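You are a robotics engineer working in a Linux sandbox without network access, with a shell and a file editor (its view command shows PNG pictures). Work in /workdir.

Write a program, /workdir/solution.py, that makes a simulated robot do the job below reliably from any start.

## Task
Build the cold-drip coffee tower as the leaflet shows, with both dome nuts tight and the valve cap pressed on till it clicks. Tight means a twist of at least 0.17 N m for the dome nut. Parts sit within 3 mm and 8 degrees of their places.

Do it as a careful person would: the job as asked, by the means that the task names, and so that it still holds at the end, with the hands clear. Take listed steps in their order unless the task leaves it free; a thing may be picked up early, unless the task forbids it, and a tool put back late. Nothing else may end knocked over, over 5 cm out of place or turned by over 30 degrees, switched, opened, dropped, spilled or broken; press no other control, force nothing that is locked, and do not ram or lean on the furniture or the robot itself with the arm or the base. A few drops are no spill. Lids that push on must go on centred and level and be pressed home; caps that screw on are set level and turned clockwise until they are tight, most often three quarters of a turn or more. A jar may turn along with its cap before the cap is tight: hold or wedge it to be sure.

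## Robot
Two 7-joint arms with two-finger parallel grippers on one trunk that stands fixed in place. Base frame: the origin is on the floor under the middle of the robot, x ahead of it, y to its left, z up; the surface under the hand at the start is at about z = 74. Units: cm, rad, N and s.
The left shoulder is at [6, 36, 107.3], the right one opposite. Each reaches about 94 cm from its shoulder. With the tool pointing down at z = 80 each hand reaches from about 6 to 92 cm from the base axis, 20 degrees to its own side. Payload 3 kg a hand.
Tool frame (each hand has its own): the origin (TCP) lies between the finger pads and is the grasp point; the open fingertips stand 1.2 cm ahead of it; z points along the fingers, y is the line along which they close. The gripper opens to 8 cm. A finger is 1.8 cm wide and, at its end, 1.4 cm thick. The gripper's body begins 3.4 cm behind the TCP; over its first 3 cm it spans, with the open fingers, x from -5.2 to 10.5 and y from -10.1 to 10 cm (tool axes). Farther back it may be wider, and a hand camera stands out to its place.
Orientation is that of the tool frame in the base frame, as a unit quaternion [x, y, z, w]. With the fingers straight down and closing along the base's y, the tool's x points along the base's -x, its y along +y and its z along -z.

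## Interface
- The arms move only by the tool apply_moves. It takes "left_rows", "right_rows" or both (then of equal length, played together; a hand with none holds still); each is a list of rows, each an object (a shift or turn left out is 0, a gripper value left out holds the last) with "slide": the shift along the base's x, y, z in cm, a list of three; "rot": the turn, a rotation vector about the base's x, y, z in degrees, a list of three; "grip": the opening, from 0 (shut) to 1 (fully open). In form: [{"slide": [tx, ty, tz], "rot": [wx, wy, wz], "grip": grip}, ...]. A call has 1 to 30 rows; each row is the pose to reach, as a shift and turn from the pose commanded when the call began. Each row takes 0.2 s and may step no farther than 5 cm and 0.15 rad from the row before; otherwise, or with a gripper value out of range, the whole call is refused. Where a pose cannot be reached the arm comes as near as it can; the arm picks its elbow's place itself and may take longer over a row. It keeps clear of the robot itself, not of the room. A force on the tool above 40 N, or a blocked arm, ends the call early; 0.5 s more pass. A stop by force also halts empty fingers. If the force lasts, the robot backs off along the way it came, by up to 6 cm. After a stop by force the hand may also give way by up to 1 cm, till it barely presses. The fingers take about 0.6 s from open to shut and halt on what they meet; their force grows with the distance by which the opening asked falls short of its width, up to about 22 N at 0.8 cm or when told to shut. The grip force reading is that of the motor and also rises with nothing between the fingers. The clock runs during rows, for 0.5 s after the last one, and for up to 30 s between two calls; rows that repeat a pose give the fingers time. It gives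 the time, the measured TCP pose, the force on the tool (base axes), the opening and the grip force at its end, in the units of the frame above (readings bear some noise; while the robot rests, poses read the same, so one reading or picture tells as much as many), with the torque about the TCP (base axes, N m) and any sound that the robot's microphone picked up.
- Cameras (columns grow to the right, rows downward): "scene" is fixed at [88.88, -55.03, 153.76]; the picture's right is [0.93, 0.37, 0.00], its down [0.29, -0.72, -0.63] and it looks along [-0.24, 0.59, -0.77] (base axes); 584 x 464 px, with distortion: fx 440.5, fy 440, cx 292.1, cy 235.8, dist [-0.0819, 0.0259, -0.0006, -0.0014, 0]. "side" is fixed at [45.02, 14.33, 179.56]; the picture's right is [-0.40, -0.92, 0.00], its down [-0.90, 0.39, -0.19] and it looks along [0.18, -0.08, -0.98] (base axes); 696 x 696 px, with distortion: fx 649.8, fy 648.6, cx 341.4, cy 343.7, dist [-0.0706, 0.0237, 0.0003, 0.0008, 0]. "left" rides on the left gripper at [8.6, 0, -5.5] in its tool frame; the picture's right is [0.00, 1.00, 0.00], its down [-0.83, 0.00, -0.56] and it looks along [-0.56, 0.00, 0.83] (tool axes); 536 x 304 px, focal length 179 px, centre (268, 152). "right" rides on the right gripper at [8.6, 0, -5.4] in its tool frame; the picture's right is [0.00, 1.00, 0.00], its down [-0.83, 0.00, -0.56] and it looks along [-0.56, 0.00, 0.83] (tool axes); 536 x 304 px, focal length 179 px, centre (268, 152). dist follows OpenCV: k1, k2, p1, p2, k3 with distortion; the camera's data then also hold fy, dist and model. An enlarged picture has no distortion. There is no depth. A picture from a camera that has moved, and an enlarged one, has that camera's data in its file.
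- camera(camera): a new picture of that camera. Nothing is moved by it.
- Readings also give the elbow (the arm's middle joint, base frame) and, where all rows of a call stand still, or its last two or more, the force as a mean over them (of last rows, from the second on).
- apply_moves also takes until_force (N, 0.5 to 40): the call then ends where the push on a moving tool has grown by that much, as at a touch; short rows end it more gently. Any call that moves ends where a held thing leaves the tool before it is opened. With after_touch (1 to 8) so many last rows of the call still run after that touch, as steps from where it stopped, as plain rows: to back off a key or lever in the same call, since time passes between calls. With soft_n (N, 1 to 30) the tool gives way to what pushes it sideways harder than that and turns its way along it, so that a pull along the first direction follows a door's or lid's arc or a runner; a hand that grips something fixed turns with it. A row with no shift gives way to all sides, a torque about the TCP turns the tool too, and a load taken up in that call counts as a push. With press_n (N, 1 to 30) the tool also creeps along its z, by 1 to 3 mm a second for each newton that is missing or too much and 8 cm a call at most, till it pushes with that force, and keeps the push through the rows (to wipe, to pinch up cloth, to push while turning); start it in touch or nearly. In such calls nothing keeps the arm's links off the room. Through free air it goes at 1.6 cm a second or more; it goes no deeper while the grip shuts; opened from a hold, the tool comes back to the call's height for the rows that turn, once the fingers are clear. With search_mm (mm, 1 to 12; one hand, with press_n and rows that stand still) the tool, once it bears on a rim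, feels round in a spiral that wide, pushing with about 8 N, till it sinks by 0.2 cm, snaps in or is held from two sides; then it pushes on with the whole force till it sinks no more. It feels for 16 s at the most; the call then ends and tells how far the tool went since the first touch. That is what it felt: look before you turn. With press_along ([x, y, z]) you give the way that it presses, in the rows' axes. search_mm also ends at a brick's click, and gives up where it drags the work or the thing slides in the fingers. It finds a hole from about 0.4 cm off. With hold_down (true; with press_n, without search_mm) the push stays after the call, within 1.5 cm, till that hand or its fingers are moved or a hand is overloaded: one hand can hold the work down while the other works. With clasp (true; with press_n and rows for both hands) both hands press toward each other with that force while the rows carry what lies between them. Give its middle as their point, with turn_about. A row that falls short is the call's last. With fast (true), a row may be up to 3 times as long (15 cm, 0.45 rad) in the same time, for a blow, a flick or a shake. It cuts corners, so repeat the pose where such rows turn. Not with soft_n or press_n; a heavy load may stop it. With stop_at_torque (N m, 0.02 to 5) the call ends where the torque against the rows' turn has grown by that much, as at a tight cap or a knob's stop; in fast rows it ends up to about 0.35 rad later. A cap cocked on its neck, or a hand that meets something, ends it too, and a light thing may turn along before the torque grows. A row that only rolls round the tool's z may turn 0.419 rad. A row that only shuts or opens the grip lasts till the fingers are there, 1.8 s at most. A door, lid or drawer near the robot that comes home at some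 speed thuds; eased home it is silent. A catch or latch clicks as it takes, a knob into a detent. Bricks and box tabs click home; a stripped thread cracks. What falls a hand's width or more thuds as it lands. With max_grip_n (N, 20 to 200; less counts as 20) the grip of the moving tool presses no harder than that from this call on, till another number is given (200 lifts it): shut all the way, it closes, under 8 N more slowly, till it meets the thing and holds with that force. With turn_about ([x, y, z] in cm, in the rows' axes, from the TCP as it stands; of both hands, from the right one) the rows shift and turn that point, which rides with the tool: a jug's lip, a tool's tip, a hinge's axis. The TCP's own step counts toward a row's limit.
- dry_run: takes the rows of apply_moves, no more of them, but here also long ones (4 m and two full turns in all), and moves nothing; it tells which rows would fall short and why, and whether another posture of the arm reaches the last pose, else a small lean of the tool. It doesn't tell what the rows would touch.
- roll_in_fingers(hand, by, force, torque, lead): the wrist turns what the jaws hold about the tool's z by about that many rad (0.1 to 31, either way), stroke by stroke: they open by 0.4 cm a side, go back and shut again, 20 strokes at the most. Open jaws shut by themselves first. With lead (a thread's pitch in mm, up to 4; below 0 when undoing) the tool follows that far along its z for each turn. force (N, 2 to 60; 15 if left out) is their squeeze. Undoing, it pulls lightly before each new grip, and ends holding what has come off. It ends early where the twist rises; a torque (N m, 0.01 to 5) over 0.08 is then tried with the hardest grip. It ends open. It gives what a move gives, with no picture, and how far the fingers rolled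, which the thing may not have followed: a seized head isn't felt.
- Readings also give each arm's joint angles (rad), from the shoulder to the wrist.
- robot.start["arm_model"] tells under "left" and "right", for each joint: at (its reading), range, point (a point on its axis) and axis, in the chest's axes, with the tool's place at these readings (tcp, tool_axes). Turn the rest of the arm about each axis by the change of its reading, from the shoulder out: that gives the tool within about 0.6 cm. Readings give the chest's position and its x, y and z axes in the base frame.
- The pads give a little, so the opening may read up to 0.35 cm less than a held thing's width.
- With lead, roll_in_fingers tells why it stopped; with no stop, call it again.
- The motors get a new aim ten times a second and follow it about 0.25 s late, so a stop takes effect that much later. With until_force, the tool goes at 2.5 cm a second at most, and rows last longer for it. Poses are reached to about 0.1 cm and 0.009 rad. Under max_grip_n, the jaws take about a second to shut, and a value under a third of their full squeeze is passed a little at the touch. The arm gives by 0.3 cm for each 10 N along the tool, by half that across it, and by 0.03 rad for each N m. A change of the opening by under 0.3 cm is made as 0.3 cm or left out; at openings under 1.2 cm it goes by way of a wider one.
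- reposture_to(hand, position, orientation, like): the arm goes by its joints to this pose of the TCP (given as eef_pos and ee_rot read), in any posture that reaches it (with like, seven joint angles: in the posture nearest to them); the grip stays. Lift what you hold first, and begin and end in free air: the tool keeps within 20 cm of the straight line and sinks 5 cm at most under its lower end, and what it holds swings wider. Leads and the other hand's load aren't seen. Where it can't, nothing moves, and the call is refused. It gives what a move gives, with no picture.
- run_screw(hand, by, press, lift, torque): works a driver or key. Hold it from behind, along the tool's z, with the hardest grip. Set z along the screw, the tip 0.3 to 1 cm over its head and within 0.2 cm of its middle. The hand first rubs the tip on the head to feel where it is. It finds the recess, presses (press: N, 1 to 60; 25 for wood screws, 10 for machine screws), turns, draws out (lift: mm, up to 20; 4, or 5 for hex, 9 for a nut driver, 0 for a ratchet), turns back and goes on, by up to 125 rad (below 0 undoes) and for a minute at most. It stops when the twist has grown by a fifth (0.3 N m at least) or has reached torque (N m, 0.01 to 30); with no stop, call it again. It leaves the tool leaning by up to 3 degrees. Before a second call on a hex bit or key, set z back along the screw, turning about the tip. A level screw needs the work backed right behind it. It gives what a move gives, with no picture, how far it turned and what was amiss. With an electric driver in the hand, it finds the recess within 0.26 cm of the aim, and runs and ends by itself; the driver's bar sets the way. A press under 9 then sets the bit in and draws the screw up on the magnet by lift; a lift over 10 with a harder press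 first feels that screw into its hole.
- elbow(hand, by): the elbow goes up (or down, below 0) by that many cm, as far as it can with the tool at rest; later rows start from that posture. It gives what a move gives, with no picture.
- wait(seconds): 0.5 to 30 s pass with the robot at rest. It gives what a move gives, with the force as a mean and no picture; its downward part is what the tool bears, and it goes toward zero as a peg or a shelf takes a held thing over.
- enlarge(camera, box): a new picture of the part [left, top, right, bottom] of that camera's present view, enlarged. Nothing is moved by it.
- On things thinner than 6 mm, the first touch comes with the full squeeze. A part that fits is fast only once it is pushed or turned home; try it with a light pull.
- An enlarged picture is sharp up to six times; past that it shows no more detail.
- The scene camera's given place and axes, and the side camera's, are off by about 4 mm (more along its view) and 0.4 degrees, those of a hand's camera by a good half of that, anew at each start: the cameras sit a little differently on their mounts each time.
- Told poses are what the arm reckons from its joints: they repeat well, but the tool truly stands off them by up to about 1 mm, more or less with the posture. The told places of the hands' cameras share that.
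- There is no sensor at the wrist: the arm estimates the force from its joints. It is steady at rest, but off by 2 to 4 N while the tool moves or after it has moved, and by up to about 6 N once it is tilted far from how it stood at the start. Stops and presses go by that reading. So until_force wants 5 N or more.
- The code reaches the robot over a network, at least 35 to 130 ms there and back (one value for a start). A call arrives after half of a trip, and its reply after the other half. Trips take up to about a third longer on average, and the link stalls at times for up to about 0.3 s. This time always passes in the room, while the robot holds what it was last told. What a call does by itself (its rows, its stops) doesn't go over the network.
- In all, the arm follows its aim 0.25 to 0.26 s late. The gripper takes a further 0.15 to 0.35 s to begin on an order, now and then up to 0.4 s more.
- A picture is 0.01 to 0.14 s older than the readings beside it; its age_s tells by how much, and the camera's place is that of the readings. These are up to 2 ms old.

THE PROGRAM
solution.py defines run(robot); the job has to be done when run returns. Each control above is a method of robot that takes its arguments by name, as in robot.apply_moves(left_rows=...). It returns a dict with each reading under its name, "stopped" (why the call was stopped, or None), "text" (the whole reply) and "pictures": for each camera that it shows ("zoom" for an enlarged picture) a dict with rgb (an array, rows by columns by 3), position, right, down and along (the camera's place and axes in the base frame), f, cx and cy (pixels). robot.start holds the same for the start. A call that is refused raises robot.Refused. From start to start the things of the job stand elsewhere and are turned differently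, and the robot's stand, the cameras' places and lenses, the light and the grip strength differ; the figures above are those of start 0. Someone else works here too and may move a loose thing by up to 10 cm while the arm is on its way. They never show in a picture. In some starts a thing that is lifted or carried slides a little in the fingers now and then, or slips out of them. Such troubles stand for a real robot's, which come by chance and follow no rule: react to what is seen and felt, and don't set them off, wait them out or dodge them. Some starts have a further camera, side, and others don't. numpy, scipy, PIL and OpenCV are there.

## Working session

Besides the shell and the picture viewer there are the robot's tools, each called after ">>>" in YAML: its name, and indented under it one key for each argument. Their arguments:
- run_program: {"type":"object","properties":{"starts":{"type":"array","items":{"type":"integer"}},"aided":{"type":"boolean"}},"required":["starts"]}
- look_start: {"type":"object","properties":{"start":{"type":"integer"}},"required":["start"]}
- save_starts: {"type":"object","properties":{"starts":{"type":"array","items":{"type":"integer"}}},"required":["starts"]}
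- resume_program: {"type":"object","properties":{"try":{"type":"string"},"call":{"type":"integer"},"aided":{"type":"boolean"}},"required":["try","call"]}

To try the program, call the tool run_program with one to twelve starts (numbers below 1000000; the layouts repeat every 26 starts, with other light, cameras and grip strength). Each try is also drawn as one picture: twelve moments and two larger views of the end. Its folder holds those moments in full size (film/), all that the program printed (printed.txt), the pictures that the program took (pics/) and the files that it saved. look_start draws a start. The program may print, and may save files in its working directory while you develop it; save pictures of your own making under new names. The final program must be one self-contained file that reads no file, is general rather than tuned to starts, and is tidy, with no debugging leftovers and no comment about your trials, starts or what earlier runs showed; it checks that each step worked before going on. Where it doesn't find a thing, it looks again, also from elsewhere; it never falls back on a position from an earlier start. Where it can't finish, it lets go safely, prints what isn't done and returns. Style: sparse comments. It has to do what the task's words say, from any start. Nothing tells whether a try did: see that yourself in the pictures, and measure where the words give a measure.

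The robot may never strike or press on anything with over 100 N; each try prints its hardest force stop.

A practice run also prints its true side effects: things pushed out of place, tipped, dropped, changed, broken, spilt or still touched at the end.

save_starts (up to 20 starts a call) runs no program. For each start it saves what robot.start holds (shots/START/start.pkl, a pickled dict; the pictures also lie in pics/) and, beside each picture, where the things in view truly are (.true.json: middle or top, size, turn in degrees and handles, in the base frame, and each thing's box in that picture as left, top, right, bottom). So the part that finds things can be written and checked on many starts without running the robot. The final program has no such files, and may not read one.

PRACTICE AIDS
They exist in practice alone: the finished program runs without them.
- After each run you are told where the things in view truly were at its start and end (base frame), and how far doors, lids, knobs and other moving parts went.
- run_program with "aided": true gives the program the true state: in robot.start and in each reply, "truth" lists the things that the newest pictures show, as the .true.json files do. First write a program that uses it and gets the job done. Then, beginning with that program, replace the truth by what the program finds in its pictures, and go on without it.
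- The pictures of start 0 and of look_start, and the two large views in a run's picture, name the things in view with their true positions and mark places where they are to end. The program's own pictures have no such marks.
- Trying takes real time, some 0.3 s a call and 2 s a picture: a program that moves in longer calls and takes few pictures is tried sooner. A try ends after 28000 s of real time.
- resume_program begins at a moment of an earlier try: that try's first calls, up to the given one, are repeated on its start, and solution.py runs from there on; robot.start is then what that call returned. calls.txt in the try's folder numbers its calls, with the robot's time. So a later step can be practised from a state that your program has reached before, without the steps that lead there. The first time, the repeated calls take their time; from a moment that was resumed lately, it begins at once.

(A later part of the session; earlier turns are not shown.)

```bash
cd /workdir; cat dev/p7_rig.py dev/p8_world.py; cat dev/hooks.py dev/x_lean.py dev/x_slip.py
```

```text
# ---------------------------------------------------------------- the robot

class Rig:
    """The robot's readings, moves and pictures."""

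    def __init__(self, robot):
        self.robot, self.now, self.sounds = robot, dict(robot.start), ''
        self.arms = {hand: Arm(robot.start, hand) for hand in HANDS}
        self.mounts = {hand: np.eye(4) for hand in HANDS}
        self.lenses = {hand: View(self.call('camera', camera=hand)['pictures'][hand]) for hand in HANDS}
        self.cameras = {hand: inverse(self.tool(hand)) @ self.lenses[hand].told for hand in HANDS}

    def call(self, name, **arguments):
        try:
            reply = getattr(self.robot, name)(**arguments)
        except self.robot.Refused as refusal:
            raise Trouble(f'{name} was refused: {refusal}')
        self.now.update(reply)
        self.sounds += str(reply.get('heard', ''))
        return reply

    def tool(self, hand):
        return pose(self.now[hand + '_eef_pos'], Rotation.from_quat(self.now[hand + '_ee_rot']).as_matrix())

    def joints(self, hand):
        return np.array(self.now[hand + '_joint angles'])

    def width(self, hand):
        return self.now[hand + '_gripper_width']

    def gripping(self, hand):
        return self.now[hand + '_finger_force'] > 5

    def parked(self, hand):
        return np.linalg.norm(difference(self.tool(hand), self.arms[hand].home)[0]) < 0.5

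    def has_dropped(self, hand):
        return f'({hand} hand): the held thing left' in str(self.now.get('stopped'))

    def play(self, paths, opening=None, **options):
        """Leads each hand along its poses. Tells whether a touch or twist that was asked for ended it."""
        grip = {} if opening is None else {'grip': min(opening / 8, 1.0)}
        for first in range(0, max(map(len, paths.values())), 30):
            rows = {hand + '_rows': [
                {'slide': shift.tolist(), 'rot': np.degrees(turn).tolist(), **grip}
                for shift, turn in zip(*difference(self.tool(hand), path[first:first + 30]))]
                for hand, path in paths.items()}
            stopped = self.call('apply_moves', **rows, **options)['stopped']
            if stopped and options and 'asked' in stopped:
                return True
            if stopped:
                raise Trouble(stopped)
        return False

    def move(self, hand, T, opening=None, step=4.5):
        self.play({hand: densely(self.tool(hand), [T], step, eased=True)}, opening)
        if np.linalg.norm(difference(self.tool(hand), T)[0]) > 1.5:
            raise Trouble(f'the {hand} hand fell short')

    def move_both(self, goals):
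        count = max(len(densely(self.tool(hand), [T], 4.5, eased=True)) for hand, T in goals.items())
        share = np.arange(1, count + 1) / count
        self.play({hand: between(self.tool(hand), T, share ** 2 * (3 - 2 * share)) for hand, T in goals.items()})

    def settle(self, hand, T):
        for _ in range(3):
            shift, turn = difference(self.tool(hand), T)
            if np.linalg.norm(shift) > 0.05 or np.linalg.norm(turn) > 0.005:
                self.move(hand, T, step=1.5)

    def feel(self, hand, T, force, step=0.3):
        """Goes slowly toward the pose. Tells whether something was met on the way."""
        return self.play({hand: densely(self.tool(hand), [T], step)}, until_force=force)

    def feel_round(self, hand):
        """Searches, pressing down, for the hole beside which the held part has landed."""
        self.call('apply_moves', **{hand + '_rows': [{}, {}]}, press_n=8, press_along=[0, 0, -1], search_mm=4)

    def jaws(self, hand, opening):
        self.call('apply_moves', **{hand + '_rows': [{'grip': min(opening / 8, 1.0)}]})
        return self.width(hand)

    def reposture(self, hand):
        arm = self.arms[hand]
        self.call('reposture_to', hand=hand, position=arm.home[:3, 3].tolist(), like=arm.home_joints.tolist(),
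                  orientation=Rotation.from_matrix(arm.home[:3, :3]).as_quat().tolist())

    def enlarge(self, hand, box):
        return self.call('enlarge', camera=hand, box=[float(edge) for edge in box])['pictures']['zoom']

    def view(self, hand, picture):
        return View(picture, self.mounts[hand], [hand_body(self.tool(h), self.width(h), h != hand) for h in HANDS])

    def lens(self, hand):
        self.lenses[hand].T = self.tool(hand) @ self.cameras[hand]
        return self.lenses[hand]

    def sees(self, hand, points):
        return self.lens(hand).shows(self.lens(hand).project(points)).mean() > 0.6

    def look(self, hand, points):
        """An enlarged view that takes in the points, as far as the camera does."""
        lens = self.lens(hand)
        uv, margin = lens.project(points), 1.2 * min(lens.scale(points.mean(0)), 20)
        box = np.r_[np.clip(uv.min(0) - margin, 0, lens.size - 40), np.clip(uv.max(0) + margin, 40, lens.size)]
        return self.view(hand, self.enlarge(hand, box))

    def uncover(self, hand, points):
        """Opens or closes the fingers of a resting hand where they hide the points from its camera."""
        def hidden(opening):
            return hand_body(self.tool(hand), opening, False).hides(self.lens(hand).eye, points, 0.15).mean()

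        best = min((8.0, 1.3), key=hidden)
        if self.parked(hand) and not self.gripping(hand) and hidden(best) < hidden(self.width(hand)) - 0.15:
            self.jaws(hand, best)

    def watch(self, hand, points):
        """Views of the points from the working hand and, less sure of its own place, from the other one."""
        views, idle = [self.look(hand, points)], other(hand)
        if self.sees(idle, points):
            self.uncover(idle, points)
            views.append(self.look(idle, points))
            views[1].slack = motions_at(views[1].eye, shifts=[0.15 * X, 0.15 * Y, 0.03 * Z])
        return views

    def panorama(self, hand):
        wide = self.call('camera', camera=hand)['pictures'][hand]
        tiles = [self.enlarge(hand, (u, v, u + 178, v + 101)) for u in (90, 268) for v in (0, 101)]
        return self.view(hand, mosaic(wide, tiles))


# ---------------------------------------------------------------- keeping track of things

SURVEY = (((46, 40), (46, -8)), ((46, 8), (46, -42)), ((66, 4), (66, -40)), ((66, 40), (66, -4)))
SURVEY_SHIFTS = np.array([(0, 0), (-6, 6), (-3, -6)])
KIT = ('base', 'full rack', 'leaflet', 'shelf', 'shelf', 'rest', 'holder', 'tank', 'glass', 'flask', 'lid', 'funnel',
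       'sieve', 'filter', 'cap', 'nut', 'nut')


class World:
    """What is known of the table, and the moves that keep clear of it."""

    def __init__(self, robot):
        self.rig = Rig(robot)
        self.tower, self.loose, self.fixtures, self.missing = [], [], [], []
        self.clutter, self.area, self.before, self.held = None, None, None, {}

    def bodies(self, *but):
        return [body for body in self.tower + self.loose + self.fixtures if body not in but]

    def round_about(self, *but):
        """All that may hide a thing."""
        return self.bodies(*but) + self.in_hands()

    def scene(self, hand, *but):
        idle = other(hand)
        balls = self.rig.arms[idle].all_balls(self.rig.joints(idle), self.rig.width(idle))
        return Scene(self.bodies(*but), balls, self.clutter)

    def travel(self, hand, goal, opening=None):
        rig, balls = self.rig, hand_balls(max(opening or 0, self.rig.width(hand)))
        if hand in self.held:
            part, hold = self.held[hand]
            balls = np.vstack([balls, np.insert(part.at(inverse(hold)).skin(), 3, 0, 1)])
        for T in rig.arms[hand].route(rig.joints(hand), rig.tool(hand), goal, self.scene(hand), balls):
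            rig.move(hand, T, opening, 3.0 if hand in self.held else 4.5)

    def park(self, hand):
        rig, arm = self.rig, self.rig.arms[hand]
        if not rig.parked(hand) or rig.width(hand) < 7.5:
            self.travel(hand, arm.home, 8.0)
        if np.abs(rig.joints(hand) - arm.home_joints).max() > 0.15:
            rig.reposture(hand)

    def photograph(self, shift):
        """Views of the whole table, by hand."""
        rig, views = self.rig, {hand: [] for hand in HANDS}
        z = max([112] + [body.T[2, 3] + body.height + 6 for body in self.tower])
        rig.move_both({hand: lifted(rig.tool(hand), z) for hand in HANDS})
        for spots in SURVEY:
            rig.move_both({hand: pose(np.r_[spot + shift, z], DOWN) for hand, spot in zip(HANDS, spots)})
            for hand in HANDS:
                views[hand].append(rig.panorama(hand))
        rig.move_both({hand: lifted(rig.arms[hand].home, z) for hand in HANDS})
        for hand in HANDS:
            self.park(hand)
        return views

    def calibrate(self, hand, base, wide):
        rig, close = self.rig, []
        near, far = (vantages(rig.arms[hand], base.centre, distance, self.scene(hand), 3) for distance in (27, 41))
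        for T in near + far[::-1]:
            self.travel(hand, T)
            close.append(rig.look(hand, base.skin()))
        self.park(hand)
        close.append(rig.look(hand, base.skin()))
        mount, quality = calibrate(base.at(base.T), close + wide, self.bodies(base))
        if len(close) < 4 or quality < 0.45:
            raise Trouble(f'the {hand} camera could not be calibrated')
        rig.mounts[hand] = mount
        for view in wide:
            view.T = view.told @ mount

    def find(self, views):
        """Looks for the missing things. Of those that were seen before, the surest is taken first."""
        def locate(body):
            return Survey(views, self.bodies(), self.before).locate(body)

        guesses = {body: locate(body) for body in self.missing if body.T is not None}
        for body in sorted(self.missing, key=lambda body: -guesses[body].worth if guesses.get(body) else 0):
            seen = guesses.get(body)
            if body.T is None or seen and any(together(seen, part, 2.5) for part in self.loose):
                seen = locate(body)
            if seen:
                self.missing.remove(body)
                body.T, body.origin, body.worth = seen.T, seen.T, seen.worth
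                if body.kind == 'full rack':
                    self.fixtures.append(Body('rack', body.T))
                    self.loose += [Body(kind, body.T @ pose((x, 0, z))) for kind, x, z in RACKED]
                else:
                    group = self.tower if body.kind == 'base' else self.loose if body.kind in GRIPS else self.fixtures
                    group.append(body)

    def take_stock(self, views):
        self.tower, self.loose, self.fixtures, self.missing = [], [], [], [Body(kind) for kind in KIT]
        self.find(views)
        if not self.tower:
            raise Trouble('the base is not to be seen')

    def recheck(self, views):
        """Fits all things anew. Parts that no longer show as well as they did count as missing."""
        for body in [self.tower[0]] + [body for body in self.fixtures if body.kind in ('holder', 'rack')]:
            seen = body.at(body.T)
            if refit(seen, views, self.bodies(body)) < 0.4:
                seen = Survey(views, self.bodies(body, *self.tower * (body.kind == 'base'))).locate(body) or body
            if body.kind != 'base':
                body.T = seen.T
            elif np.abs(seen.skin() - body.skin()).max() > 0.5:
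                self.move_tower(seen.T @ pose(R=spin(Z, 180 * (seen.T[:, 0] @ body.T[:, 0] < 0))))
        for part in [part for part in self.loose if part.worth]:
            seen = part.at(part.T)
            if part.worth < np.inf and refit(seen, views, self.bodies(part)) > min(part.worth - 0.1, 0.85):
                part.T = seen.T
            else:
                self.loose.remove(part)
                self.missing.append(part)

    def survey(self, first=0):
        """Looks over the table, and again from elsewhere while a part is missing."""
        for shift in np.roll(SURVEY_SHIFTS, -first, 0):
            by_hand = self.photograph(shift)
            views = by_hand['left'] + by_hand['right']
            if self.area is None:
                self.take_stock(views)
                for hand in HANDS:
                    self.calibrate(hand, self.tower[0], by_hand[hand])
                self.take_stock(views)
                feet = np.vstack([body.skin() for body in self.bodies() if body.kind != 'leaflet'])
                self.area = cv2.convexHull(np.float32(feet[:, :2]))
            else:
                self.recheck(views)
                self.find(views)
            self.clutter = clutter_map(views, self.bodies())
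            if all(body.kind in ('rest', 'holder', 'leaflet') for body in self.missing):
                self.before = self.before or Survey(views, [body.at(body.T) for body in self.bodies()])
                break
        for view in self.before.views if self.before else ():
            view.cache.clear()

    def track_base(self, hand):
        """Follows the base with all that stands on it, if the camera has it in view."""
        base = self.tower[0]
        if self.rig.sees(hand, base.skin()):
            seen, view, others = base.at(base.T), self.rig.look(hand, base.skin()), self.round_about(base)
            share = fit(seen, [view], others, motions_at(base.centre, [0.7 * Z], [0.2 * X, 0.2 * Y]), 0.5)
            if share > 0.3:
                self.move_tower(seen.T)
            elif share < 0.2 and len(view.edges(base, others, 0.3)[0]) > 100:
                raise Trouble('the base is no longer where it was')

    def move_tower(self, T):
        move = T @ inverse(self.tower[0].T)
        for body in self.tower:
            body.T = move @ body.T

    def in_hands(self):
        return [part.at(self.rig.tool(hand) @ inverse(hold)) for hand, (part, hold) in self.held.items()]

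    def track(self, members, views):
        """Fits members of the tower, which may lean and turn a little in their seats."""
        for body in members:
            turns = [] if body.kind == 'base' else [0.8 * X, 0.8 * Y]
            turns += [] if body.kind in ROUND else [(1.5 if body.kind == 'upper post' else 0.7) * Z]
            seen = body.at(body.T)
            motions = motions_at(body.T[:3, 3], turns, [0.1 * X, 0.1 * Y])
            guesses = leanings(body) if body is self.tower[-1] else []
            if best_fit(seen, guesses, views, self.round_about(body), motions, 0.3) > 0.25:
                body.T = seen.T

    def track_held(self, hand, views):
        """Fits the part in the fingers. It stays square between the pads, but may slide and swing there."""
        (part, hold), tool = self.held[hand], self.rig.tool(hand)
        across, closing, along = tool[:3, :3].T
        down, large = closing * closing[2] - Z, part.radius > 2
        motions = motions_at(tool[:3, 3], [(2 if large else 0.7) * closing, 0.25 * across],
                             [0.3 * down, 0.06 * across, 0.06 * along])
        likely = product((0, 0.6, 1.2), (0,), (0, 8, -8) if large else (0,))
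        unlikely = product((-0.6, 0, 0.6, 1.2, 1.9), (0, 0.6, -0.6), (0, 8, -8, 17, -17, 28, -28, 42, -42))
        for slips in (likely, unlikely):
            part.T = tool @ inverse(hold)
            guesses = [shifted(turned(part.T, spin(closing, swing), tool[:3, 3]), sunk * down + side * np.cross(closing, down))
                       for sunk, side, swing in slips if sunk or side or swing]
            share = best_fit(part, guesses, views, self.bodies(), motions, 0.35)
            if share > part.fair_share - 0.08:
                break
        if share < 0.2:
            raise Trouble(f'the {part.kind} is not seen in the fingers')
        self.held[hand] = part, inverse(part.T) @ tool


def leanings(body):
    """The poses into which a part may tip in its seat: only the needle has much play."""
    upright = pose(body.T[:3, 3] + 1.5 * (body.T[:3, 2] - Z))
    return tipped(upright, ((3.3, 6), (6.5, 10))) if body.kind == 'needle' else []


# ======================= development hooks
import pickle as _pk, time as _tm, sys as _sys, traceback as _tb
np.set_printoptions(precision=2, suppress=True, linewidth=200)
_L = dict(calls=0, rig=None, fits=[], truth={}, t0=_tm.time(), quiet=0, states=[])
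_NAMES={'tower base':'base','coffee flask':'flask','flask funnel':'funnel','tower shelf':'shelf','brew glass':'glass','filter disc':'filter','drip sieve':'sieve','dome nut':'nut','water tank':'tank','valve needle':'needle','tank lid':'lid','valve cap':'cap'}
class _Stop(BaseException): pass
def _log(*a):
    r = _L['rig']; print('[%d %.0fs]' % (_L['calls'], r.now.get('clock', 0) if r else 0), *a)
def _wrap(owner, name):
    def deco(f):
        old = globals()[name] if owner is None else getattr(owner, name)
        new = lambda *a, **k: f(old, *a, **k)
        globals().__setitem__(name, new) if owner is None else setattr(owner, name, new)
    return deco
def _err(body, view=None):
    T = [t for t in (getattr(view, 'truth', None) or []) if _NAMES.get(t['name'], t['name']) == body.kind]
    if not T: return ''
    t = min(T, key=lambda t: np.linalg.norm(body.centre - t['centre']))
    if np.linalg.norm(body.centre - t['centre']) > 6: return ''
    return 'ERR %s tilt %.1f/%d' % (body.centre - t['centre'], angle(body.T[:3, 2], Z), t['tilt']) + ('' if body.kind in ROUND else ' yaw %.1f' % ((yaw_of(body.T) - t['yaw'] + 45) % 90 - 45))
@_wrap(Rig, 'call')
def _(old, self, name, **k):
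    _L['rig'] = self; _L['calls'] += 1
    r = old(self, name, **k)
    if 'pictures' in r and r['pictures']:
        for p in r['pictures'].values(): p['no'] = _L['calls']; p['truth'] = r.get('truth')
    extra = [l[:160] for l in r.get('text', '').split('\n') if not l.startswith(('left_', 'right_', 'chest', 'clock', 'left joints', 'right joints', 'stops so far', 'hardest press'))]
    if name in ('apply_moves', 'reposture_to') and extra and not (len(extra) == 1 and 'asked' in extra[0]): _log('  ', name, extra)
    if name in ('apply_moves', 'reposture_to') and 'b' in _L:
        for h in HANDS:
            if h + '_rows' in k or k.get('hand') == h:
                c, rad = self.arms[h].balls(self.joints(h)[None]); G = [(float(Scene([b]).clearance(c, rad)[0]), b.kind) for b in _L['b'].bodies()]
                if G and min(G)[0] < -0.2: _log('    ARM', h, min(G), Scene([]).clearance(c, rad))
    return r
@_wrap(Rig, 'view')
def _(old, self, hand, picture):
    v = old(self, hand, picture); v.no, v.truth, v.mount, v.hand = picture.get('no'), picture.get('truth'), self.mounts[hand], hand
    return v
@_wrap(None, 'hand_body')
def _(old, *a):
    b = old(*a); b.args = a; return b
@_wrap(None, 'fit')
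def _(old, body, views, others, motions, reach=.25):
    bodies = [body]; before = [body.T.copy()]; s = old(body, views, others, motions, reach)
    if 0 < len(views) <= 2 and not _L['quiet'] and all(v.no for v in views):
        v = views[0]; _L['last'] = s
        _L['fits'].append(dict(no=v.no, views=[(v.no, v.mount, [b.args for b in v.screens], v.hand) for v in views], kind=bodies[0].kind, before=before[0], after=bodies[0].T.copy(), share=s, others=[(b.kind, b.T) for b in others], motions=motions, reach=reach, by=_sys._getframe(2).f_code.co_name, truth=v.truth))
        by = _L['fits'][-1]['by']
        if by == 'track_base': _said(by, body, before[0], views, s)
    return s
def _said(by, b, T, views, s):
    _log('    %s %s v%d share %.2f moved %s turn %s' % (by, b.kind, len(views), s, b.centre - b.at(T).centre, np.degrees(difference(T, b.T)[1])), _err(b, views[0]))
@_wrap(None, 'best_fit')
def _(old, body, guesses, views, others, motions, reach):
    T, n = body.T.copy(), len(_L['fits']); s = old(body, guesses, views, others, motions, reach); by = _sys._getframe(2).f_code.co_name
    F = _L['fits'][n:]; _L['shares'] = [int(100 * f['share']) for f in F]
    _L['fits'][n:] = [dict(f, by=by) for f in F if np.allclose(f['after'], body.T)][:1]
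    if by != 'track_held': _said(by, body, T, views, s)
    else: _L.setdefault('held', []).append((_L['shares'][:1], int(100 * s), len(guesses)))
    return s
@_wrap(None, 'refit')
def _(old, body, views, others, rough=1.):
    c = body.centre; m = old(body, views, others, rough)
    if len(views) <= 2: _log('    refit %s v%d merit %.2f share %.2f moved %s' % (body.kind, len(views), m, _L.get('last', 0), body.centre - c), _err(body, views[0]))
    elif _sys._getframe(2).f_code.co_name == 'recheck': _log('    recheck %s merit %.2f moved %s' % (body.kind, m, body.centre - c))
    return m
@_wrap(Survey, 'search')
def _(old, self, kind, *a, **k):
    _L['quiet'] += 1; F = old(self, kind, *a, **k); _L['quiet'] -= 1
    _log('    search', kind, 'fallen' * (len(a) > 1), [(round(float(b.worth), 2), b.centre.round(1).tolist(), int(angle(b.T[:3, 2], Z))) for b in F[:2]]); return F
@_wrap(None, 'calibrate')
def _(old, base, views, others):
    m, q = old(base, views, others); _log('calibrated n', len(views), 'q %.2f' % q, m[:3, 3], np.degrees(rotvec(m[:3, :3])), base.centre); return m, q
@_wrap(World, 'track_held')
def _(old, self, hand, views):
    part, h0 = self.held[hand]; _L['held'] = []
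    try: old(self, hand, views)
    finally:
        h = self.held[hand][1]; R = self.rig.tool(hand)[:3, :3]; a, b = inverse(h0), inverse(h); p = inverse(h0) @ pose(h0[:3, 3])
        _log('    held %s shares %s slid(tool) %s swung %s w %.2f' % (part.kind, _L['held'], carry(b, h0[:3, 3]), np.degrees(difference(a, b)[1]), self.rig.width(hand)), 'v%d' % len(views), _err(part, views[0]))
@_wrap(Rig, 'feel')
def _(old, self, hand, T, force, step=.3):
    s = old(self, hand, T, force, step); _log('    feel %g met %s left %s F %s' % (force, s, self.tool(hand)[:3, 3] - T[:3, 3], self.now[hand + '_wrist_force'])); return s
@_wrap(Builder, 'seat_of')
def _(old, self, step, end):
    T = old(self, step, end)
    if _INJECT and _sys._getframe(2).f_code.co_name == 'aim':
        _L[step] = _L.get(step, 0) + 1
        if _L[step] == 2: T = shifted(T, spin(Z, 77 * step) @ X * _INJECT)
    return T
@_wrap(Rig, 'feel_round')
def _(old, self, hand):
    T = self.tool(hand); old(self, hand); _log('    round moved', difference(T, self.tool(hand))[0], 'F', self.now[hand + '_wrist_force'])
@_wrap(Builder, 'pick')
def _(old, self, part, way):
    _log('  pick', part.kind, part.centre, 'tilt %d' % angle(part.T[:3, 2], Z), way.hand, 'cost %.1f lean %d/%d hold %s' % (way.cost, angle((part.T @ way.hold)[:3, 2], -Z), angle((way.end @ way.hold)[:3, 2], -Z), way.hold[:3, 3]), 'to', way.end[:3, 3]); return old(self, part, way)
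@_wrap(Builder, 'prospects')
def _(old, self):
    r = old(self); _log('awkward', [(p.kind, round(float(c), 1)) for p, g, c in r if c > 6]); return r
def _dump(self):
    body = lambda b: (b.kind, b.T)
    _L['states'].append(dict(call=_L['calls'], tower=list(map(body, self.tower)), loose=list(map(body, self.loose)), fixtures=list(map(body, self.fixtures)), missing=[b.kind for b in self.missing], area=self.area.tolist(), mounts=dict(self.rig.mounts), clutter=self.clutter, start={k: _L['start'][k] for k in ('arm_model', 'chest position', 'chest axes')}))
@_wrap(Builder, 'do_step')
def _(old, self, step):
    _log('STEP', step, STEPS[step][0], 'real %.0f' % (_tm.time() - _L['t0'])); _dump(self)
    if step >= _STOP_AT: raise _Stop('stop')
    return old(self, step)
@_wrap(Builder, 'free_turn')
def _(old, *a):
    r = old(*a); _log('    free turn', a[-1], r); return r
@_wrap(Rig, 'play')
def _(old, self, paths, opening=None, **o):
    T0 = self.tool(next(iter(paths))); r = old(self, paths, opening, **o)
    if _sys._getframe(2).f_code.co_name == 'sweep' and opening is None:
        h = next(iter(paths)); n = self.now
        _log('    stroke', r, '%d of %d' % (np.degrees(np.linalg.norm(difference(T0, self.tool(h))[1])), np.degrees(np.linalg.norm(difference(T0, paths[h][-1])[1]))), 'z %.2f w %.2f' % (n[h + '_eef_pos'][2], self.width(h)), 'F', n[h + '_wrist_force'], 'Tz', n[h + '_torque'][2], 'helper F', n[other(h) + '_wrist_force'], 'Tz', n[other(h) + '_torque'][2])
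    return r
@_wrap(Trouble, '__init__')
def _(old, self, *a):
    old(self, *a); _log('TROUBLE', a, '>'.join(f.name for f in _tb.extract_stack()[-14:] if f.name not in ('_', '<lambda>')))
@_wrap(Builder, 'carry_on')
def _(old, self, n):
    _L['troubles'] = _L.get('troubles', -1) + 1
    if _L['troubles'] > _MAX_TROUBLES: raise _Stop('too many troubles')
    try: return old(self, n)
    except Trouble: raise
    except Exception: _log('BUG', _tb.format_exc()[-900:]); raise
@_wrap(Builder, '__init__')
def _(old, self, robot):
    if _STATE:
        import base64, zlib
        S = _pk.loads(zlib.decompress(base64.b64decode(_STATE))); _L['calls'] = S['call']
        for k, v in S['start'].items(): robot.start.setdefault(k, v)
        robot.start.update(robot.wait(seconds=.5)); _L['calls'] += 1
    _L['start'] = robot.start; old(self, robot); _L['b'] = self
    if _STATE:
        self.tower, self.loose, self.fixtures = ([Body(k, np.array(T)) for k, T in S[n]] for n in ('tower', 'loose', 'fixtures'))
        self.missing, self.rig.mounts, self.area = [Body(k) for k in S['missing']], {h: np.array(m) for h, m in S['mounts'].items()}, np.float32(S['area'])
        self.clutter = np.frombuffer(S['clutter'][0], np.uint8).reshape(S['clutter'][1]).astype(np.float32) / 20
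        real = self.survey; self.survey = lambda *a, **k: setattr(self, 'survey', real)
@_wrap(None, 'run')
def _(old, robot):
    try: old(robot)
    except BaseException: print(_tb.format_exc()[-1500:])
    finally:
        _pk.dump(dict(fits=_L['fits'], states=_L['states']), open('log.pkl', 'wb'))
        print(' ' * 3000)
        _log('END tower', len(_L['b'].tower) - 1, 'real %.0f' % (_tm.time() - _L['t0']))
@_wrap(Builder, 'stands')
def _(old, *a):
    r = old(*a)
    if not r: _log('    NOT STANDING')
    return r
@_wrap(Builder, 'lean_of')
def _(old, self, frame):
    n = len(_L['fits']); r = old(self, frame); k = sum(b.kind in ('shelf', 'upper post') for b in frame); F = _L['fits'][n:]
    s = np.reshape([f['share'] for f in F], (-1, k)).mean(1); del _L['fits'][n:]
    _log('  lean', 'LEANS' if r is not None else 'no', s[:3], _err([b for b in frame if b.kind == 'shelf'][-1], type('V', (), dict(truth=F[0]['truth'])))); return r

@_wrap(Builder, 'lean_of')
def _(old, self, frame):
    n = len(self.tower) - 1
    if n in (11, 13, 14, 15, 17) and ('lean', n) not in _L:
        _L['lean', n] = 1; posts = [b for b in self.tower if b.kind == 'upper post']
        _, hand, post, hold = min(((c, h, p, hold) for h, p in product(HANDS, posts) for c, hold, _ in side_holds(self.rig.arms[h], p, self.scene(h))), key=lambda w: w[0])
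        self.steady(hand, post, hold); base, side = self.tower[0].T, 1 if n % 2 else -1
        lean = turned(np.eye(4), spin(base[:3, 0], 5.5 * side), carry(base, (0, -side, 2.8)))
        self.rig.move(hand, lean @ self.rig.tool(hand), step=.3); self.rig.jaws(hand, 3.6); self.withdraw(hand, 3.6); self.park(hand); _log('TIPPED', side)
    return old(self, frame)

_SLIPS = {}
@_wrap(World, 'travel')
def _(old, self, hand, goal, opening=None):
    step = len(self.tower) - 1; rig = self.rig
    if 'dice' not in _SLIPS and hand in self.held:
        _SLIPS['dice'] = np.random.default_rng(int(self.tower[0].T[0, 3] * 1e5))
        p = np.array([1, 1, 3, 3, 1.5, 2, 2, 1, 3, 3, 1.5, 1, 1, 2, 3, 1, 1.]); _SLIPS['at'] = set(_SLIPS['dice'].choice(17, 6, False, p / p.sum()).tolist()); _log('SLIPS', sorted(_SLIPS['at']))
    if hand in self.held and step in _SLIPS['at'] and _sys._getframe(2).f_code.co_name != 'put_down':
        _SLIPS['at'].remove(step); part = self.held[hand][0]
        balls = np.vstack([hand_balls(rig.width(hand)), np.insert(part.at(inverse(self.held[hand][1])).skin(), 3, 0, 1)])
        route = rig.arms[hand].route(rig.joints(hand), rig.tool(hand), goal, self.scene(hand), balls)
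        path = densely(rig.tool(hand), route, 4.5, eased=True)[:int(_SLIPS['dice'].integers(5, 9))]
        rows = [{'slide': s.tolist(), 'rot': np.degrees(t).tolist(), **({'grip': min((GRIPS[part.kind].width + 1) / 8, 1)} if k >= len(path) - 3 else {})} for k, (s, t) in enumerate(zip(*difference(rig.tool(hand), path)))]
        rig.call('apply_moves', **{hand + '_rows': rows}); _log('DROP', part.kind, part.origin[:3, 3], self.in_hands()[0].centre)
        rig.move(hand, backed(rig.tool(hand), 2)); rig.jaws(hand, 0)
        raise Trouble('injected slip')
    return old(self, hand, goal, opening)
```

```bash
cd /workdir; cat dev/p5_arm.py dev/p6_plan.py
```

```text
# ---------------------------------------------------------------- the arms

EASY_POSTURE = np.array([0.1, 0.4, 0.05, 1.9, 0.0, 0.85, -0.7])
# The forearm is cranked toward the robot's middle. Balls on it: back from the wrist, inward, radius.
FOREARM = ((31, 0, 6.6), (24, 0.5, 6.8), (18, 3.5, 7.2), (12, 6.3, 6.6), (6, 7, 6.6), (0, 7.3, 6.4), (0, 3, 6.2),
           (0, -1, 6.2), (13, 0, 5.8), (7, 0, 5.8))


class Arm:
    """Joint model of one arm, for many postures at once."""

    def __init__(self, start, hand):
        model = start['arm_model'][hand]
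        chest = pose(start['chest position'], np.array(start['chest axes']).T)
        self.at, (self.low, self.high) = np.array(model['at']), np.array(model['range']).T
        self.points, self.axes = carry(chest, model['point']), unit(np.array(model['axis']) @ chest[:3, :3].T)
        self.tool = chest @ pose(model['tcp'], np.array(model['tool_axes']).T)
        self.cross = np.array([np.cross(np.eye(3), axis) for axis in self.axes])
        self.side = 1 if hand == 'left' else -1
        self.home = pose((63, 45 * self.side, 105), spin(Z, -82 * self.side) @ spin(Y, -35) @ DOWN)
        self.home_joints = self.follow(self.home[None], EASY_POSTURE[None], 30)[0]

    def chain(self, q):
        """Tool poses, and the points and axes of the joints."""
        R, p, points, axes = np.tile(np.eye(3), (len(q), 1, 1)), np.zeros((len(q), 3)), [], []
        for point, axis, K, turn in zip(self.points, self.axes, self.cross, (q - self.at).T[..., None, None]):
            points.append(R @ point + p)
            axes.append(R @ axis)
            R = R @ (np.eye(3) + np.sin(turn) * K + (1 - np.cos(turn)) * (K @ K))
            p = points[-1] - R @ point
        return pose(p, R) @ self.tool, np.stack(points, 1), np.stack(axes, 1)

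    def follow(self, T, q, rounds):
        """Joints that bring the tool to the poses T, going on from q as the arm itself would."""
        for _ in range(rounds):
            tool, points, axes = self.chain(q)
            shift, turn = difference(tool, T)
            error = np.c_[shift / 30, turn]
            error *= np.minimum(1, 0.4 / (np.linalg.norm(error, axis=1, keepdims=True) + 1e-9))
            J = np.concatenate([np.cross(axes, tool[:, None, :3, 3] - points) / 30, axes], 2)
            dq = J @ np.linalg.solve(np.swapaxes(J, 1, 2) @ J + 0.002 * np.eye(6), error[..., None])
            q = np.clip(q + dq[..., 0], self.low, self.high)
        return q

    def ease(self, T, q):
        """How far the joints stay from their limits and from a stretched arm; below 0 where T is not reached."""
        shift, turn = difference(self.chain(q)[0], T)
        room = np.minimum(np.minimum(q - self.low, self.high - q).min(1) - 0.08, q[:, 3] - 0.68)
        return np.where(np.linalg.norm(np.c_[shift, 30 * turn], axis=1) < 0.3, room, -1.0)

    def balls(self, q):
        """Centres and radii of balls that cover the arm from above the elbow down to the flange."""
        tool, points, axes = self.chain(q)
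        shoulder, elbow, wrist, roll = points[:, 1], points[:, 3], points[:, 4], backed(tool, 20.7)[:, :3, 3]
        balls = [((shoulder + elbow) / 2, 8.5), ((wrist + roll) / 2, 6.0)]
        balls += [(elbow + k * axes[:, 3], 6.8) for k in (-5, 5)]
        balls += [(wrist + self.side * (back * axes[:, 4] - inward * axes[:, 5]), r) for back, inward, r in FOREARM]
        balls += [(roll + k * tool[:, :3, 2], 5.5 - k / 16) for k in (-4, 0, 4)]
        return np.stack([centre for centre, _ in balls], 1), np.array([radius for _, radius in balls])

    def all_balls(self, q, opening):
        (centres, radii), hand = self.balls(q[None]), hand_balls(opening)
        return np.vstack([np.c_[centres[0], radii], np.c_[carry(self.chain(q[None])[0][0], hand[:, :3]), hand[:, 3]]])

    def posture(self, T):
        """The joints that the arm comes to have at these poses."""
        easy = self.chain(EASY_POSTURE[None])[0][0]
        q, (shift, turn) = np.tile(EASY_POSTURE, (len(T), 1)), difference(easy, T)
        for share in np.linspace(0, 1, 8)[1:]:
            R = Rotation.from_rotvec(share * turn).as_matrix() @ easy[:3, :3]
            q = self.follow(pose(easy[:3, 3] + share * shift, R), q, 1 if share < 1 else 6)
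        return q

    def rate(self, T, scene, opening, rise, back, least=0.2, sight=True):
        """The cost of working at each pose, with room to come in along the fingers and to rise; and the joints."""
        balls, cost, joints = hand_balls(opening), np.full(len(T), np.inf), np.zeros((len(T), 7))
        wrist = backed(T, 20.7)[:, :3, 3]
        keep = np.flatnonzero((np.linalg.norm(wrist - self.points[1], axis=1) < 81) & (wrist[:, 2] > TABLE + 5))
        keep = keep[Scene([]).clearance(carry(T[keep], balls[:, :3]), balls[:, 3]) > least]
        gap, ease = np.full((2, len(T)), 9.0)
        for k, at in enumerate((T, backed(T, back / 2), backed(T, back), shifted(T, rise * Z))):
            if len(keep):
                gap[keep] = np.minimum(gap[keep], scene.clearance(carry(at[keep], balls[:, :3]), balls[:, 3]))
                keep = keep[gap[keep] > least]
            if len(keep) and k != 1:
                q = self.follow(at[keep], joints[keep], 4) if k else self.posture(at[keep])
                joints[keep] = joints[keep] if k else q
                ease[keep] = np.minimum(ease[keep], self.ease(at[keep], q))
                gap[keep] = np.minimum(gap[keep], scene.clearance(*self.balls(q)))
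                keep = keep[(gap[keep] > least) & (ease[keep] > 0)]
        lean, slope = angle(T[keep, :3, 2], -Z), 90 - angle(T[keep, :3, :3] @ CAMERA_AXIS, -Z)
        cost[keep] = ((lean / 25) ** 1.5 + 0.4 / gap[keep] + 4 * np.maximum(0.35 - ease[keep], 0)
                      + sight * (np.maximum(35 - slope, 0) / 12 + np.maximum(slope - 72, 0) / 15)
                      + 3 * scene.cluttered(carry(T[keep], balls[:, :3]), balls[:, 3]))
        return cost, joints

    def sweep(self, q, path, scene, balls):
        """For each pose of a path that begins at q: the ease of the joints and the gap to the scene."""
        joints = np.array(list(accumulate(path, lambda q, T: self.follow(T[None], q, 2), initial=q[None]))[1:])[:, 0]
        gap = np.minimum(scene.clearance(carry(path, balls[:, :3]), balls[:, 3]), scene.clearance(*self.balls(joints)))
        return self.ease(path, joints), gap

    def raised(self, T, z, nearer):
        """The pose brought up to a height and toward the shoulder, at least as far as the reach demands."""
        T = lifted(T, z)
        wrist = backed(T, 20.7)[:3, 3] - self.points[1]
        span = np.sqrt(max(67 ** 2 - wrist[2] ** 2, 0)) + 8.8 * max(-T[2, 2], 0)
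        return shifted(T, -max(np.hypot(*wrist[:2]) - span, nearer) * unit(wrist * (1, 1, 0)))

    def detours(self, q, start, goal):
        """Batches of ways to the goal: straight or over the top, then with sidesteps at both ends."""
        aim, low, dice = self.posture(goal[None])[0], min(start[2, 3], goal[2, 3]), np.random.default_rng(0)
        tops = list(product((low + 5, low + 11, low + 18, 112, 120, 128), (0, 10, 20)))
        unwound = self.chain(np.linspace(q, aim, 5)[1:-1])[0][:, :3, :3]

        def over(first, last, z, nearer, unwind):
            first, last = self.raised(first, z, nearer), self.raised(last, z, nearer)
            return [first, *pose(np.linspace(first, last, 5)[1:-1, :3, 3], unwound)[:3 * unwind], last]

        for unwind in (True, False) if abs(aim[6] - q[6]) > 2.2 else (False, True):
            ways = [over(start, goal, 0, 0, unwind)[1:-1]]
            for z, nearer in tops:
                top = over(start, goal, z, nearer, unwind)
                ways += [top, top[1:], top[:-1]]
                if nearer:
                    ways.append([self.raised(start, z, 0)] + top + [self.raised(goal, z, 0)])
            yield ways
        for batch in range(6):
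            ways = []
            for top in 4 * tops:
                first, last = (shifted(T, dice.normal(2 * Z, (5, 5, 2)) * dice.integers(3)) for T in (start, goal))
                ways.append([first] + over(first, last, *top, batch % 2) + [last])
            yield ways

    def route(self, q, start, goal, scene, balls):
        """Poses that lead to the goal clear of the scene."""
        ends = scene.clearance(carry(np.array([start, goal]), balls[:, :3]), balls[:, 3])
        ends = np.minimum(ends, scene.clearance(*self.balls(np.vstack([q, self.posture(goal[None])]))))
        best, widest = None, min(0.3, ends.min() - 0.1)
        for ways in self.detours(q, start, goal):
            paths = [densely(start, way + [goal], 2.0, 0.1) for way in ways]
            for k in np.argsort([len(path) + 3 * len(way) for path, way in zip(paths, ways)]):
                away = [np.linalg.norm(paths[k][:, :3, 3] - T[:3, 3], axis=1) for T in (start, goal)]
                slack = 2.5 - np.minimum(2.5, np.min(ends[:, None] + 0.2 * np.array(away), 0))
                if np.min(scene.clearance(carry(paths[k], balls[:, :3]), balls[:, 3]) + slack) > widest:
                    ease, gap = self.sweep(q, paths[k], scene, balls)
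                    if ease.min() > -0.07 and gap.min() > min(0.2, ends.min() - 0.1) and np.min(gap + slack) > widest:
                        best, widest = ways[k] + [goal], np.min(gap + slack)
                if widest > 2.2:
                    break
            if widest > 1.5:
                break
        if best is None:
            raise Trouble('no clear way')
        return best


def other(hand):
    return HANDS[1 - HANDS.index(hand)]


def hand_balls(opening):
    """Balls that cover the gripper with its camera, in the tool frame: x, y, z, radius."""
    w, balls = opening / 2, []
    for side in (1, -1):
        balls += [(x, side * (w + 0.72), z, 0.72) for x in (-0.2, 0.2) for z in (0.5, -0.4)]
        balls += [(x, side * (w + y), 1.2, 0.0) for x in (-0.85, 0.85) for y in (0.05, 1.3)]
        balls += [(0, side * (w + 1.1), -1.5, 0.95), (0, side * (w + 1.45), -2.6, 1.1)]
    balls += [(x, y, -4.5, 1.0) for x in (-1.4, 0, 1.4) for y in np.linspace(-9, 9, 13) if x or abs(y) < 3.1]
    balls += [(0, y, z, 2.9) for y in np.linspace(-7.6, 7.6, 5) for z in (-6.5, -9.5, -12.0)]
    balls += [(-3.8, y, z, 1.8) for y in (-0.5, 0.5) for z in (-5.5, -7.0)]
    balls += [(8.9, y, -6.6, 2.6) for y in (-0.9, 0.9)] + [(7.5, 0, -9.5, 2.6), (4.5, 0, -12, 2.8)]
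    return np.array(balls)


def hand_body(T, opening, whole):
    """The fingers, or the whole hand, as far as they hide things from a camera."""
    solids = [block(a, b, z0, z1, '', y=side * (opening / 2 + y)) for side in (1, -1)
              for a, b, z0, z1, y in ((0.95, 0.78, 28.9, 31.3, 0.72), (1.1, 1.3, 26.6, 28.9, 1.35))]
    if whole:
        solids += [block(2.7, 10.2, 16, 26.6, ''), block(8, 2.2, 20, 25.6, '', x=2.7), disc(4.8, 0, 16, '')]
    return Body('hand', backed(T, 30), tuple(solids))


class Scene:
    """What a hand has to keep clear of."""

    def __init__(self, bodies, balls=np.zeros((0, 4)), clutter=None):
        self.bodies, self.balls, self.clutter = bodies, balls, clutter

    def room(self, points):
        """How far points are, over the table, from the low things that are no part of the kit."""
        if self.clutter is None:
            return np.full(points.shape[:-1], 9.0)
        return sample(self.clutter, (points[..., 1::-1] - (WORKTOP[2], WORKTOP[0])) / CELL)

    def cluttered(self, centres, radii):
        gaps = np.hypot(self.room(centres), np.maximum(centres[..., 2] - TABLE - 2.2, 0)) - radii
        return np.maximum(0.5 - gaps.min(-1), 0)

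    def clearance(self, centres, radii):
        """The least gap for each of several sets of balls, counted up to 3 cm."""
        gaps = np.minimum(centres[..., 2] - radii - TABLE + 0.15, 3.0)
        radii = np.broadcast_to(radii, gaps.shape)
        for body in self.bodies:
            near = np.sum(np.square(centres - body.centre), -1) < np.square(body.radius + radii + 3)
            if near.any():
                gaps[near] = np.minimum(gaps[near], body.distance(centres[near]) - radii[near])
        for ball in np.array_split(self.balls, len(self.balls) // 6) if len(self.balls) else ():
            middle = ball[:, :3].mean(0)
            reach = np.max(np.linalg.norm(ball[:, :3] - middle, axis=1) + ball[:, 3]) + 4
            near = np.sum(np.square(centres - middle), -1) < np.square(reach + radii)
            apart = cdist(centres[near], ball[:, :3]) - ball[:, 3] - 0.8
            gaps[near] = np.minimum(gaps[near], apart.min(1) - radii[near])
        return gaps.min(-1)


# ---------------------------------------------------------------- planning

BACK_OFF, LIFT = 6.0, 4.5
# How the fingers may be pitched on a part: the usual ways, more of them, and all the rest.
PITCHES = ((0, 10, 20), range(30, 121, 15), (15, 25, 35, 40, 50, 55, 67, 82, 112, 127, 135, 142, 150, 165, 180))


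def backed(T, by):
    return T @ pose(-by * Z)


def retreat(part):
    """How far the open fingers go back to be clear of a part."""
    return BACK_OFF if part.height > 2 else 3.3


def densely(start, poses, step, turn=0.13, eased=False):
    """Poses in small steps along straight legs."""
    path = []
    for T in poses:
        shift, rotation = difference(start, T)
        count = int((1.5 if eased else 1) * max(np.linalg.norm(shift) / step, np.linalg.norm(rotation) / turn)) + 1
        share = np.arange(1, count + 1) / count
        path += list(between(start, T, share ** 2 * (3 - 2 * share) if eased else share))
        start = T


def good_holds(kind):
    """Tool poses on a part, each with its cost and its tier."""
    grip, long = GRIPS[kind], Body(kind).height > 5
    for tier, pitches in enumerate(PITCHES):
        for (rank, height), offset, pitch in product(enumerate(grip.heights), grip.offsets, pitches):
            backs = (0, 0.45, 0.8) + (1.0,) * ('post' in kind) if pitch >= 30 and long else (0,)
            for back, way in product(backs, (1, -1) if pitch % 180 else (1,)):
                T = backed(pose((offset, 0, height), spin(Y, way * pitch) @ DOWN), back)
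                for turn in (0, 5, 10) if tier == 2 and kind in ROUND else (0,):
                    yield pose(R=spin(Z, turn)) @ T, 0.4 * rank + back + abs(offset) / 3, tier


def makeshift_holds(kind):
    """Holds that only serve to right a part: aslant on a shelf, or wherever the pads get a purchase."""
    grip, body = GRIPS[kind], Body(kind)
    if kind == 'shelf':
        for offset, (skew, height), way, pitch in product(grip.offsets, ((12, 1.3), (22, 0.8)), (1, -1), (0, 20, -20)):
            yield pose((offset, 0, height), spin(X, way * skew) @ spin(Y, pitch) @ DOWN), 2 + abs(offset) / 3, 3
    else:
        rim = min(body.solids, key=lambda solid: abs(2 * solid.a - grip.width))
        line = np.outer(np.arange(rim.z0, rim.z1, 0.05), Z)
        heights = np.arange(rim.z0 - 0.7, rim.z1 + 0.3, 0.3 if body.height < 5 else 0.9)
        for height, pitch, back in product(heights, range(-165, 181, 15), (0, 0.4, 0.8)):
            T = backed(pose(height * Z, spin(Y, pitch) @ DOWN), back)
            gripped = 0.05 * np.sum(np.abs(carry(inverse(T), line)).max(1) < 0.9)
            if abs(pitch) >= 30 and gripped > 0.42:
                yield backed(T, 0.4 * ('post' in kind)), 0.6 / gripped + back + abs(height - body.height / 2) / 8, 3


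@cache
def holds_of(kind):
    """Tool poses in a part's frame, by way of holding it and by turn round it; and each way's cost and tier."""
    body, palm = Body(kind, np.eye(4)), np.array([ball for ball in hand_balls(GRIPS[kind].width) if ball[2] < -4])
    turns = pose(R=spin(Z, np.arange(0, 360, 15 if kind in ROUND else 180 if kind == 'shelf' else 90)))
    ways = [(turns @ T, cost, tier) for T, cost, tier in [*good_holds(kind), *makeshift_holds(kind)]
            if np.min(body.distance(carry(T, palm[:, :3])) - palm[:, 3]) > 0.3]
    return tuple(map(np.array, zip(*ways)))


class Site:
    """A part where it lies or is to go, with what each hold on it costs there."""

    def __init__(self, arms, part, scene, rise=LIFT, back=BACK_OFF):
        self.arms, self.part, self.scene, self.room = arms, part, scene, (rise, back)
        self.rated = {hand: np.full((2,) + holds_of(part.kind)[0].shape[:2], np.nan) for hand in HANDS}

    def rate(self, hand, ways, scene):
        holds, grip = holds_of(self.part.kind)[0][ways], GRIPS[self.part.kind]
        cost, q = self.arms[hand].rate((self.part.T @ holds).reshape(-1, 4, 4), scene, grip.width + grip.gap, *self.room)
        return np.reshape([cost, q[:, 6]], (2,) + holds.shape[:2])

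    def ratings(self, hand, ways):
        """The costs, and the wrist's roll, for these ways of holding and all turns."""
        idle, new = self.arms[other(hand)], ways[np.isnan(self.rated[hand][0, ways, 0])]
        for some in np.array_split(new, len(new) // 100 + 1) if len(new) else ():
            scene = Scene(self.scene.bodies, idle.all_balls(idle.home_joints, 8.0), self.scene.clutter)
            self.rated[hand][:, some] = self.rate(hand, some, scene)
        return self.rated[hand][:, ways]


def side_holds(arm, post, scene):
    """The best ways to take a post from the side: cost, the tool's pose on the post, and joints."""
    holds = np.array([pose(height * Z, spin(Z, turn) @ spin(Y, pitch) @ DOWN) for height, turn, pitch
                      in product((3.5, 5), range(0, 360, 90), (90, -90, 75, -75, 60, -60))])
    costs, q = arm.rate(post.T @ holds, scene, 3.2, 0.5, BACK_OFF, sight=False)
    costs = (costs - 5) / 3 + np.maximum(np.abs(q - arm.home_joints)[:, :6].max(1) - 1.2, 0)
    return [(costs[k], holds[k], q[k]) for k in np.argsort(costs)[:6] if np.isfinite(costs[k])]


class NutSite(Site):
    """A nut's seat, where one hand turns in strokes while the other steadies a post: if it can, the nut's own."""

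    def __init__(self, posts, *site):
        super().__init__(*site)
        self.posts, self.steady = posts, {}

    def rate(self, hand, ways, scene):
        helper, best = self.arms[other(hand)], np.full_like(self.rated[hand][:, ways], np.inf)
        for post, extra in zip(self.posts, (1, 5)):
            for effort, hold, q in side_holds(helper, post, self.scene) if best[0].min() > extra + 1 else ():
                cost, roll = super().rate(hand, ways, Scene(scene.bodies, helper.all_balls(q, 3.2)))
                linked = np.isfinite(cost) & np.isfinite(np.roll(cost, 1, 1)) & (np.abs(roll - np.roll(roll, 1, 1)) < 1)
                back, forth = (np.cumprod([np.roll(linked, way * n + min(way, 0), 1) for n in range(24)], 0).sum(0)
                               for way in (1, -1))
                cost += extra + effort + 14 / np.maximum(back + forth, 1) - np.minimum(back, forth).clip(0, 2) / 2
                cost[back + forth < 3] = np.inf
                for k in np.flatnonzero(cost.min(1) < best[0].min(1)):
                    best[:, k], self.steady[hand, ways[k]] = (cost[k], roll[k]), (post, hold)
        return np.array([best[0], np.nan_to_num(best[1], posinf=0)])


@dataclass
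class Transfer:
    """A way to carry a part: the tool's pose on the part, and the part's pose at the end."""
    cost: float
    hand: str
    number: int
    hold: np.ndarray
    end: np.ndarray


def transfers(source, goal, enough=(6, 9, 0)):
    """The ways to bring a part from one site to another, best first. Holds are tried tier by tier,
    till the cost is low enough."""
    (holds, own, tiers), found = holds_of(source.part.kind), []
    for tier, good in enumerate(enough):
        for hand in HANDS:
            ways = np.flatnonzero(tiers == tier)
            ways = ways[np.isfinite(source.ratings(hand, ways)[0]).any(1)]
            (pick, roll), (place, last_roll) = source.ratings(hand, ways), goal.ratings(hand, ways)
            roll = np.abs(roll[:, :, None] - last_roll[:, None])
            if goal.part.height > 8 or goal.part.kind in ('lid', 'cap'):
                # With the jaws closing toward the resting hand, the two cameras look from different sides.
                place += 1.5 * (1 - np.abs((goal.part.T @ holds[ways])[..., 1, 1]))
            cost = own[ways, None, None] + pick[:, :, None] + place[:, None] + roll / 6 + (roll > 2.7)
            for k in np.argsort(cost.min((1, 2)))[:4]:
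                i, j = np.unravel_index(cost[k].argmin(), cost[k].shape)
                first, last = holds[ways[k], [i, j]]
                found.append(Transfer(cost[k, i, j], hand, ways[k], first, goal.part.T @ last @ inverse(first)))
        found = sorted((way for way in found if np.isfinite(way.cost)), key=lambda way: way.cost)
        if price(found) < good:
            break
    return found


def price(ways):
    return ways[0].cost if ways else np.inf


def vantages(arm, point, distance, scene, count):
    """Tool poses from which the camera looks at a point from different sides."""
    R = np.array([spin(Z, yaw) @ spin(Y, pitch) @ DOWN for pitch in (0, 15, -15, -30) for yaw in range(0, 360, 15)])
    T = pose(point - R @ (CAMERA_AT + distance * CAMERA_AXIS), R)
    cost, q = arm.rate(T, scene, 8.0, 0.0, 0.0, least=2.0)
    rolls = q[cost < 4, 6]
    if not len(rolls):
        return []
    return [T[np.argmin(cost + 3 * np.abs(q[:, 6] - roll))] for roll in np.linspace(*np.quantile(rolls, (0.1, 0.9)), count)]
```

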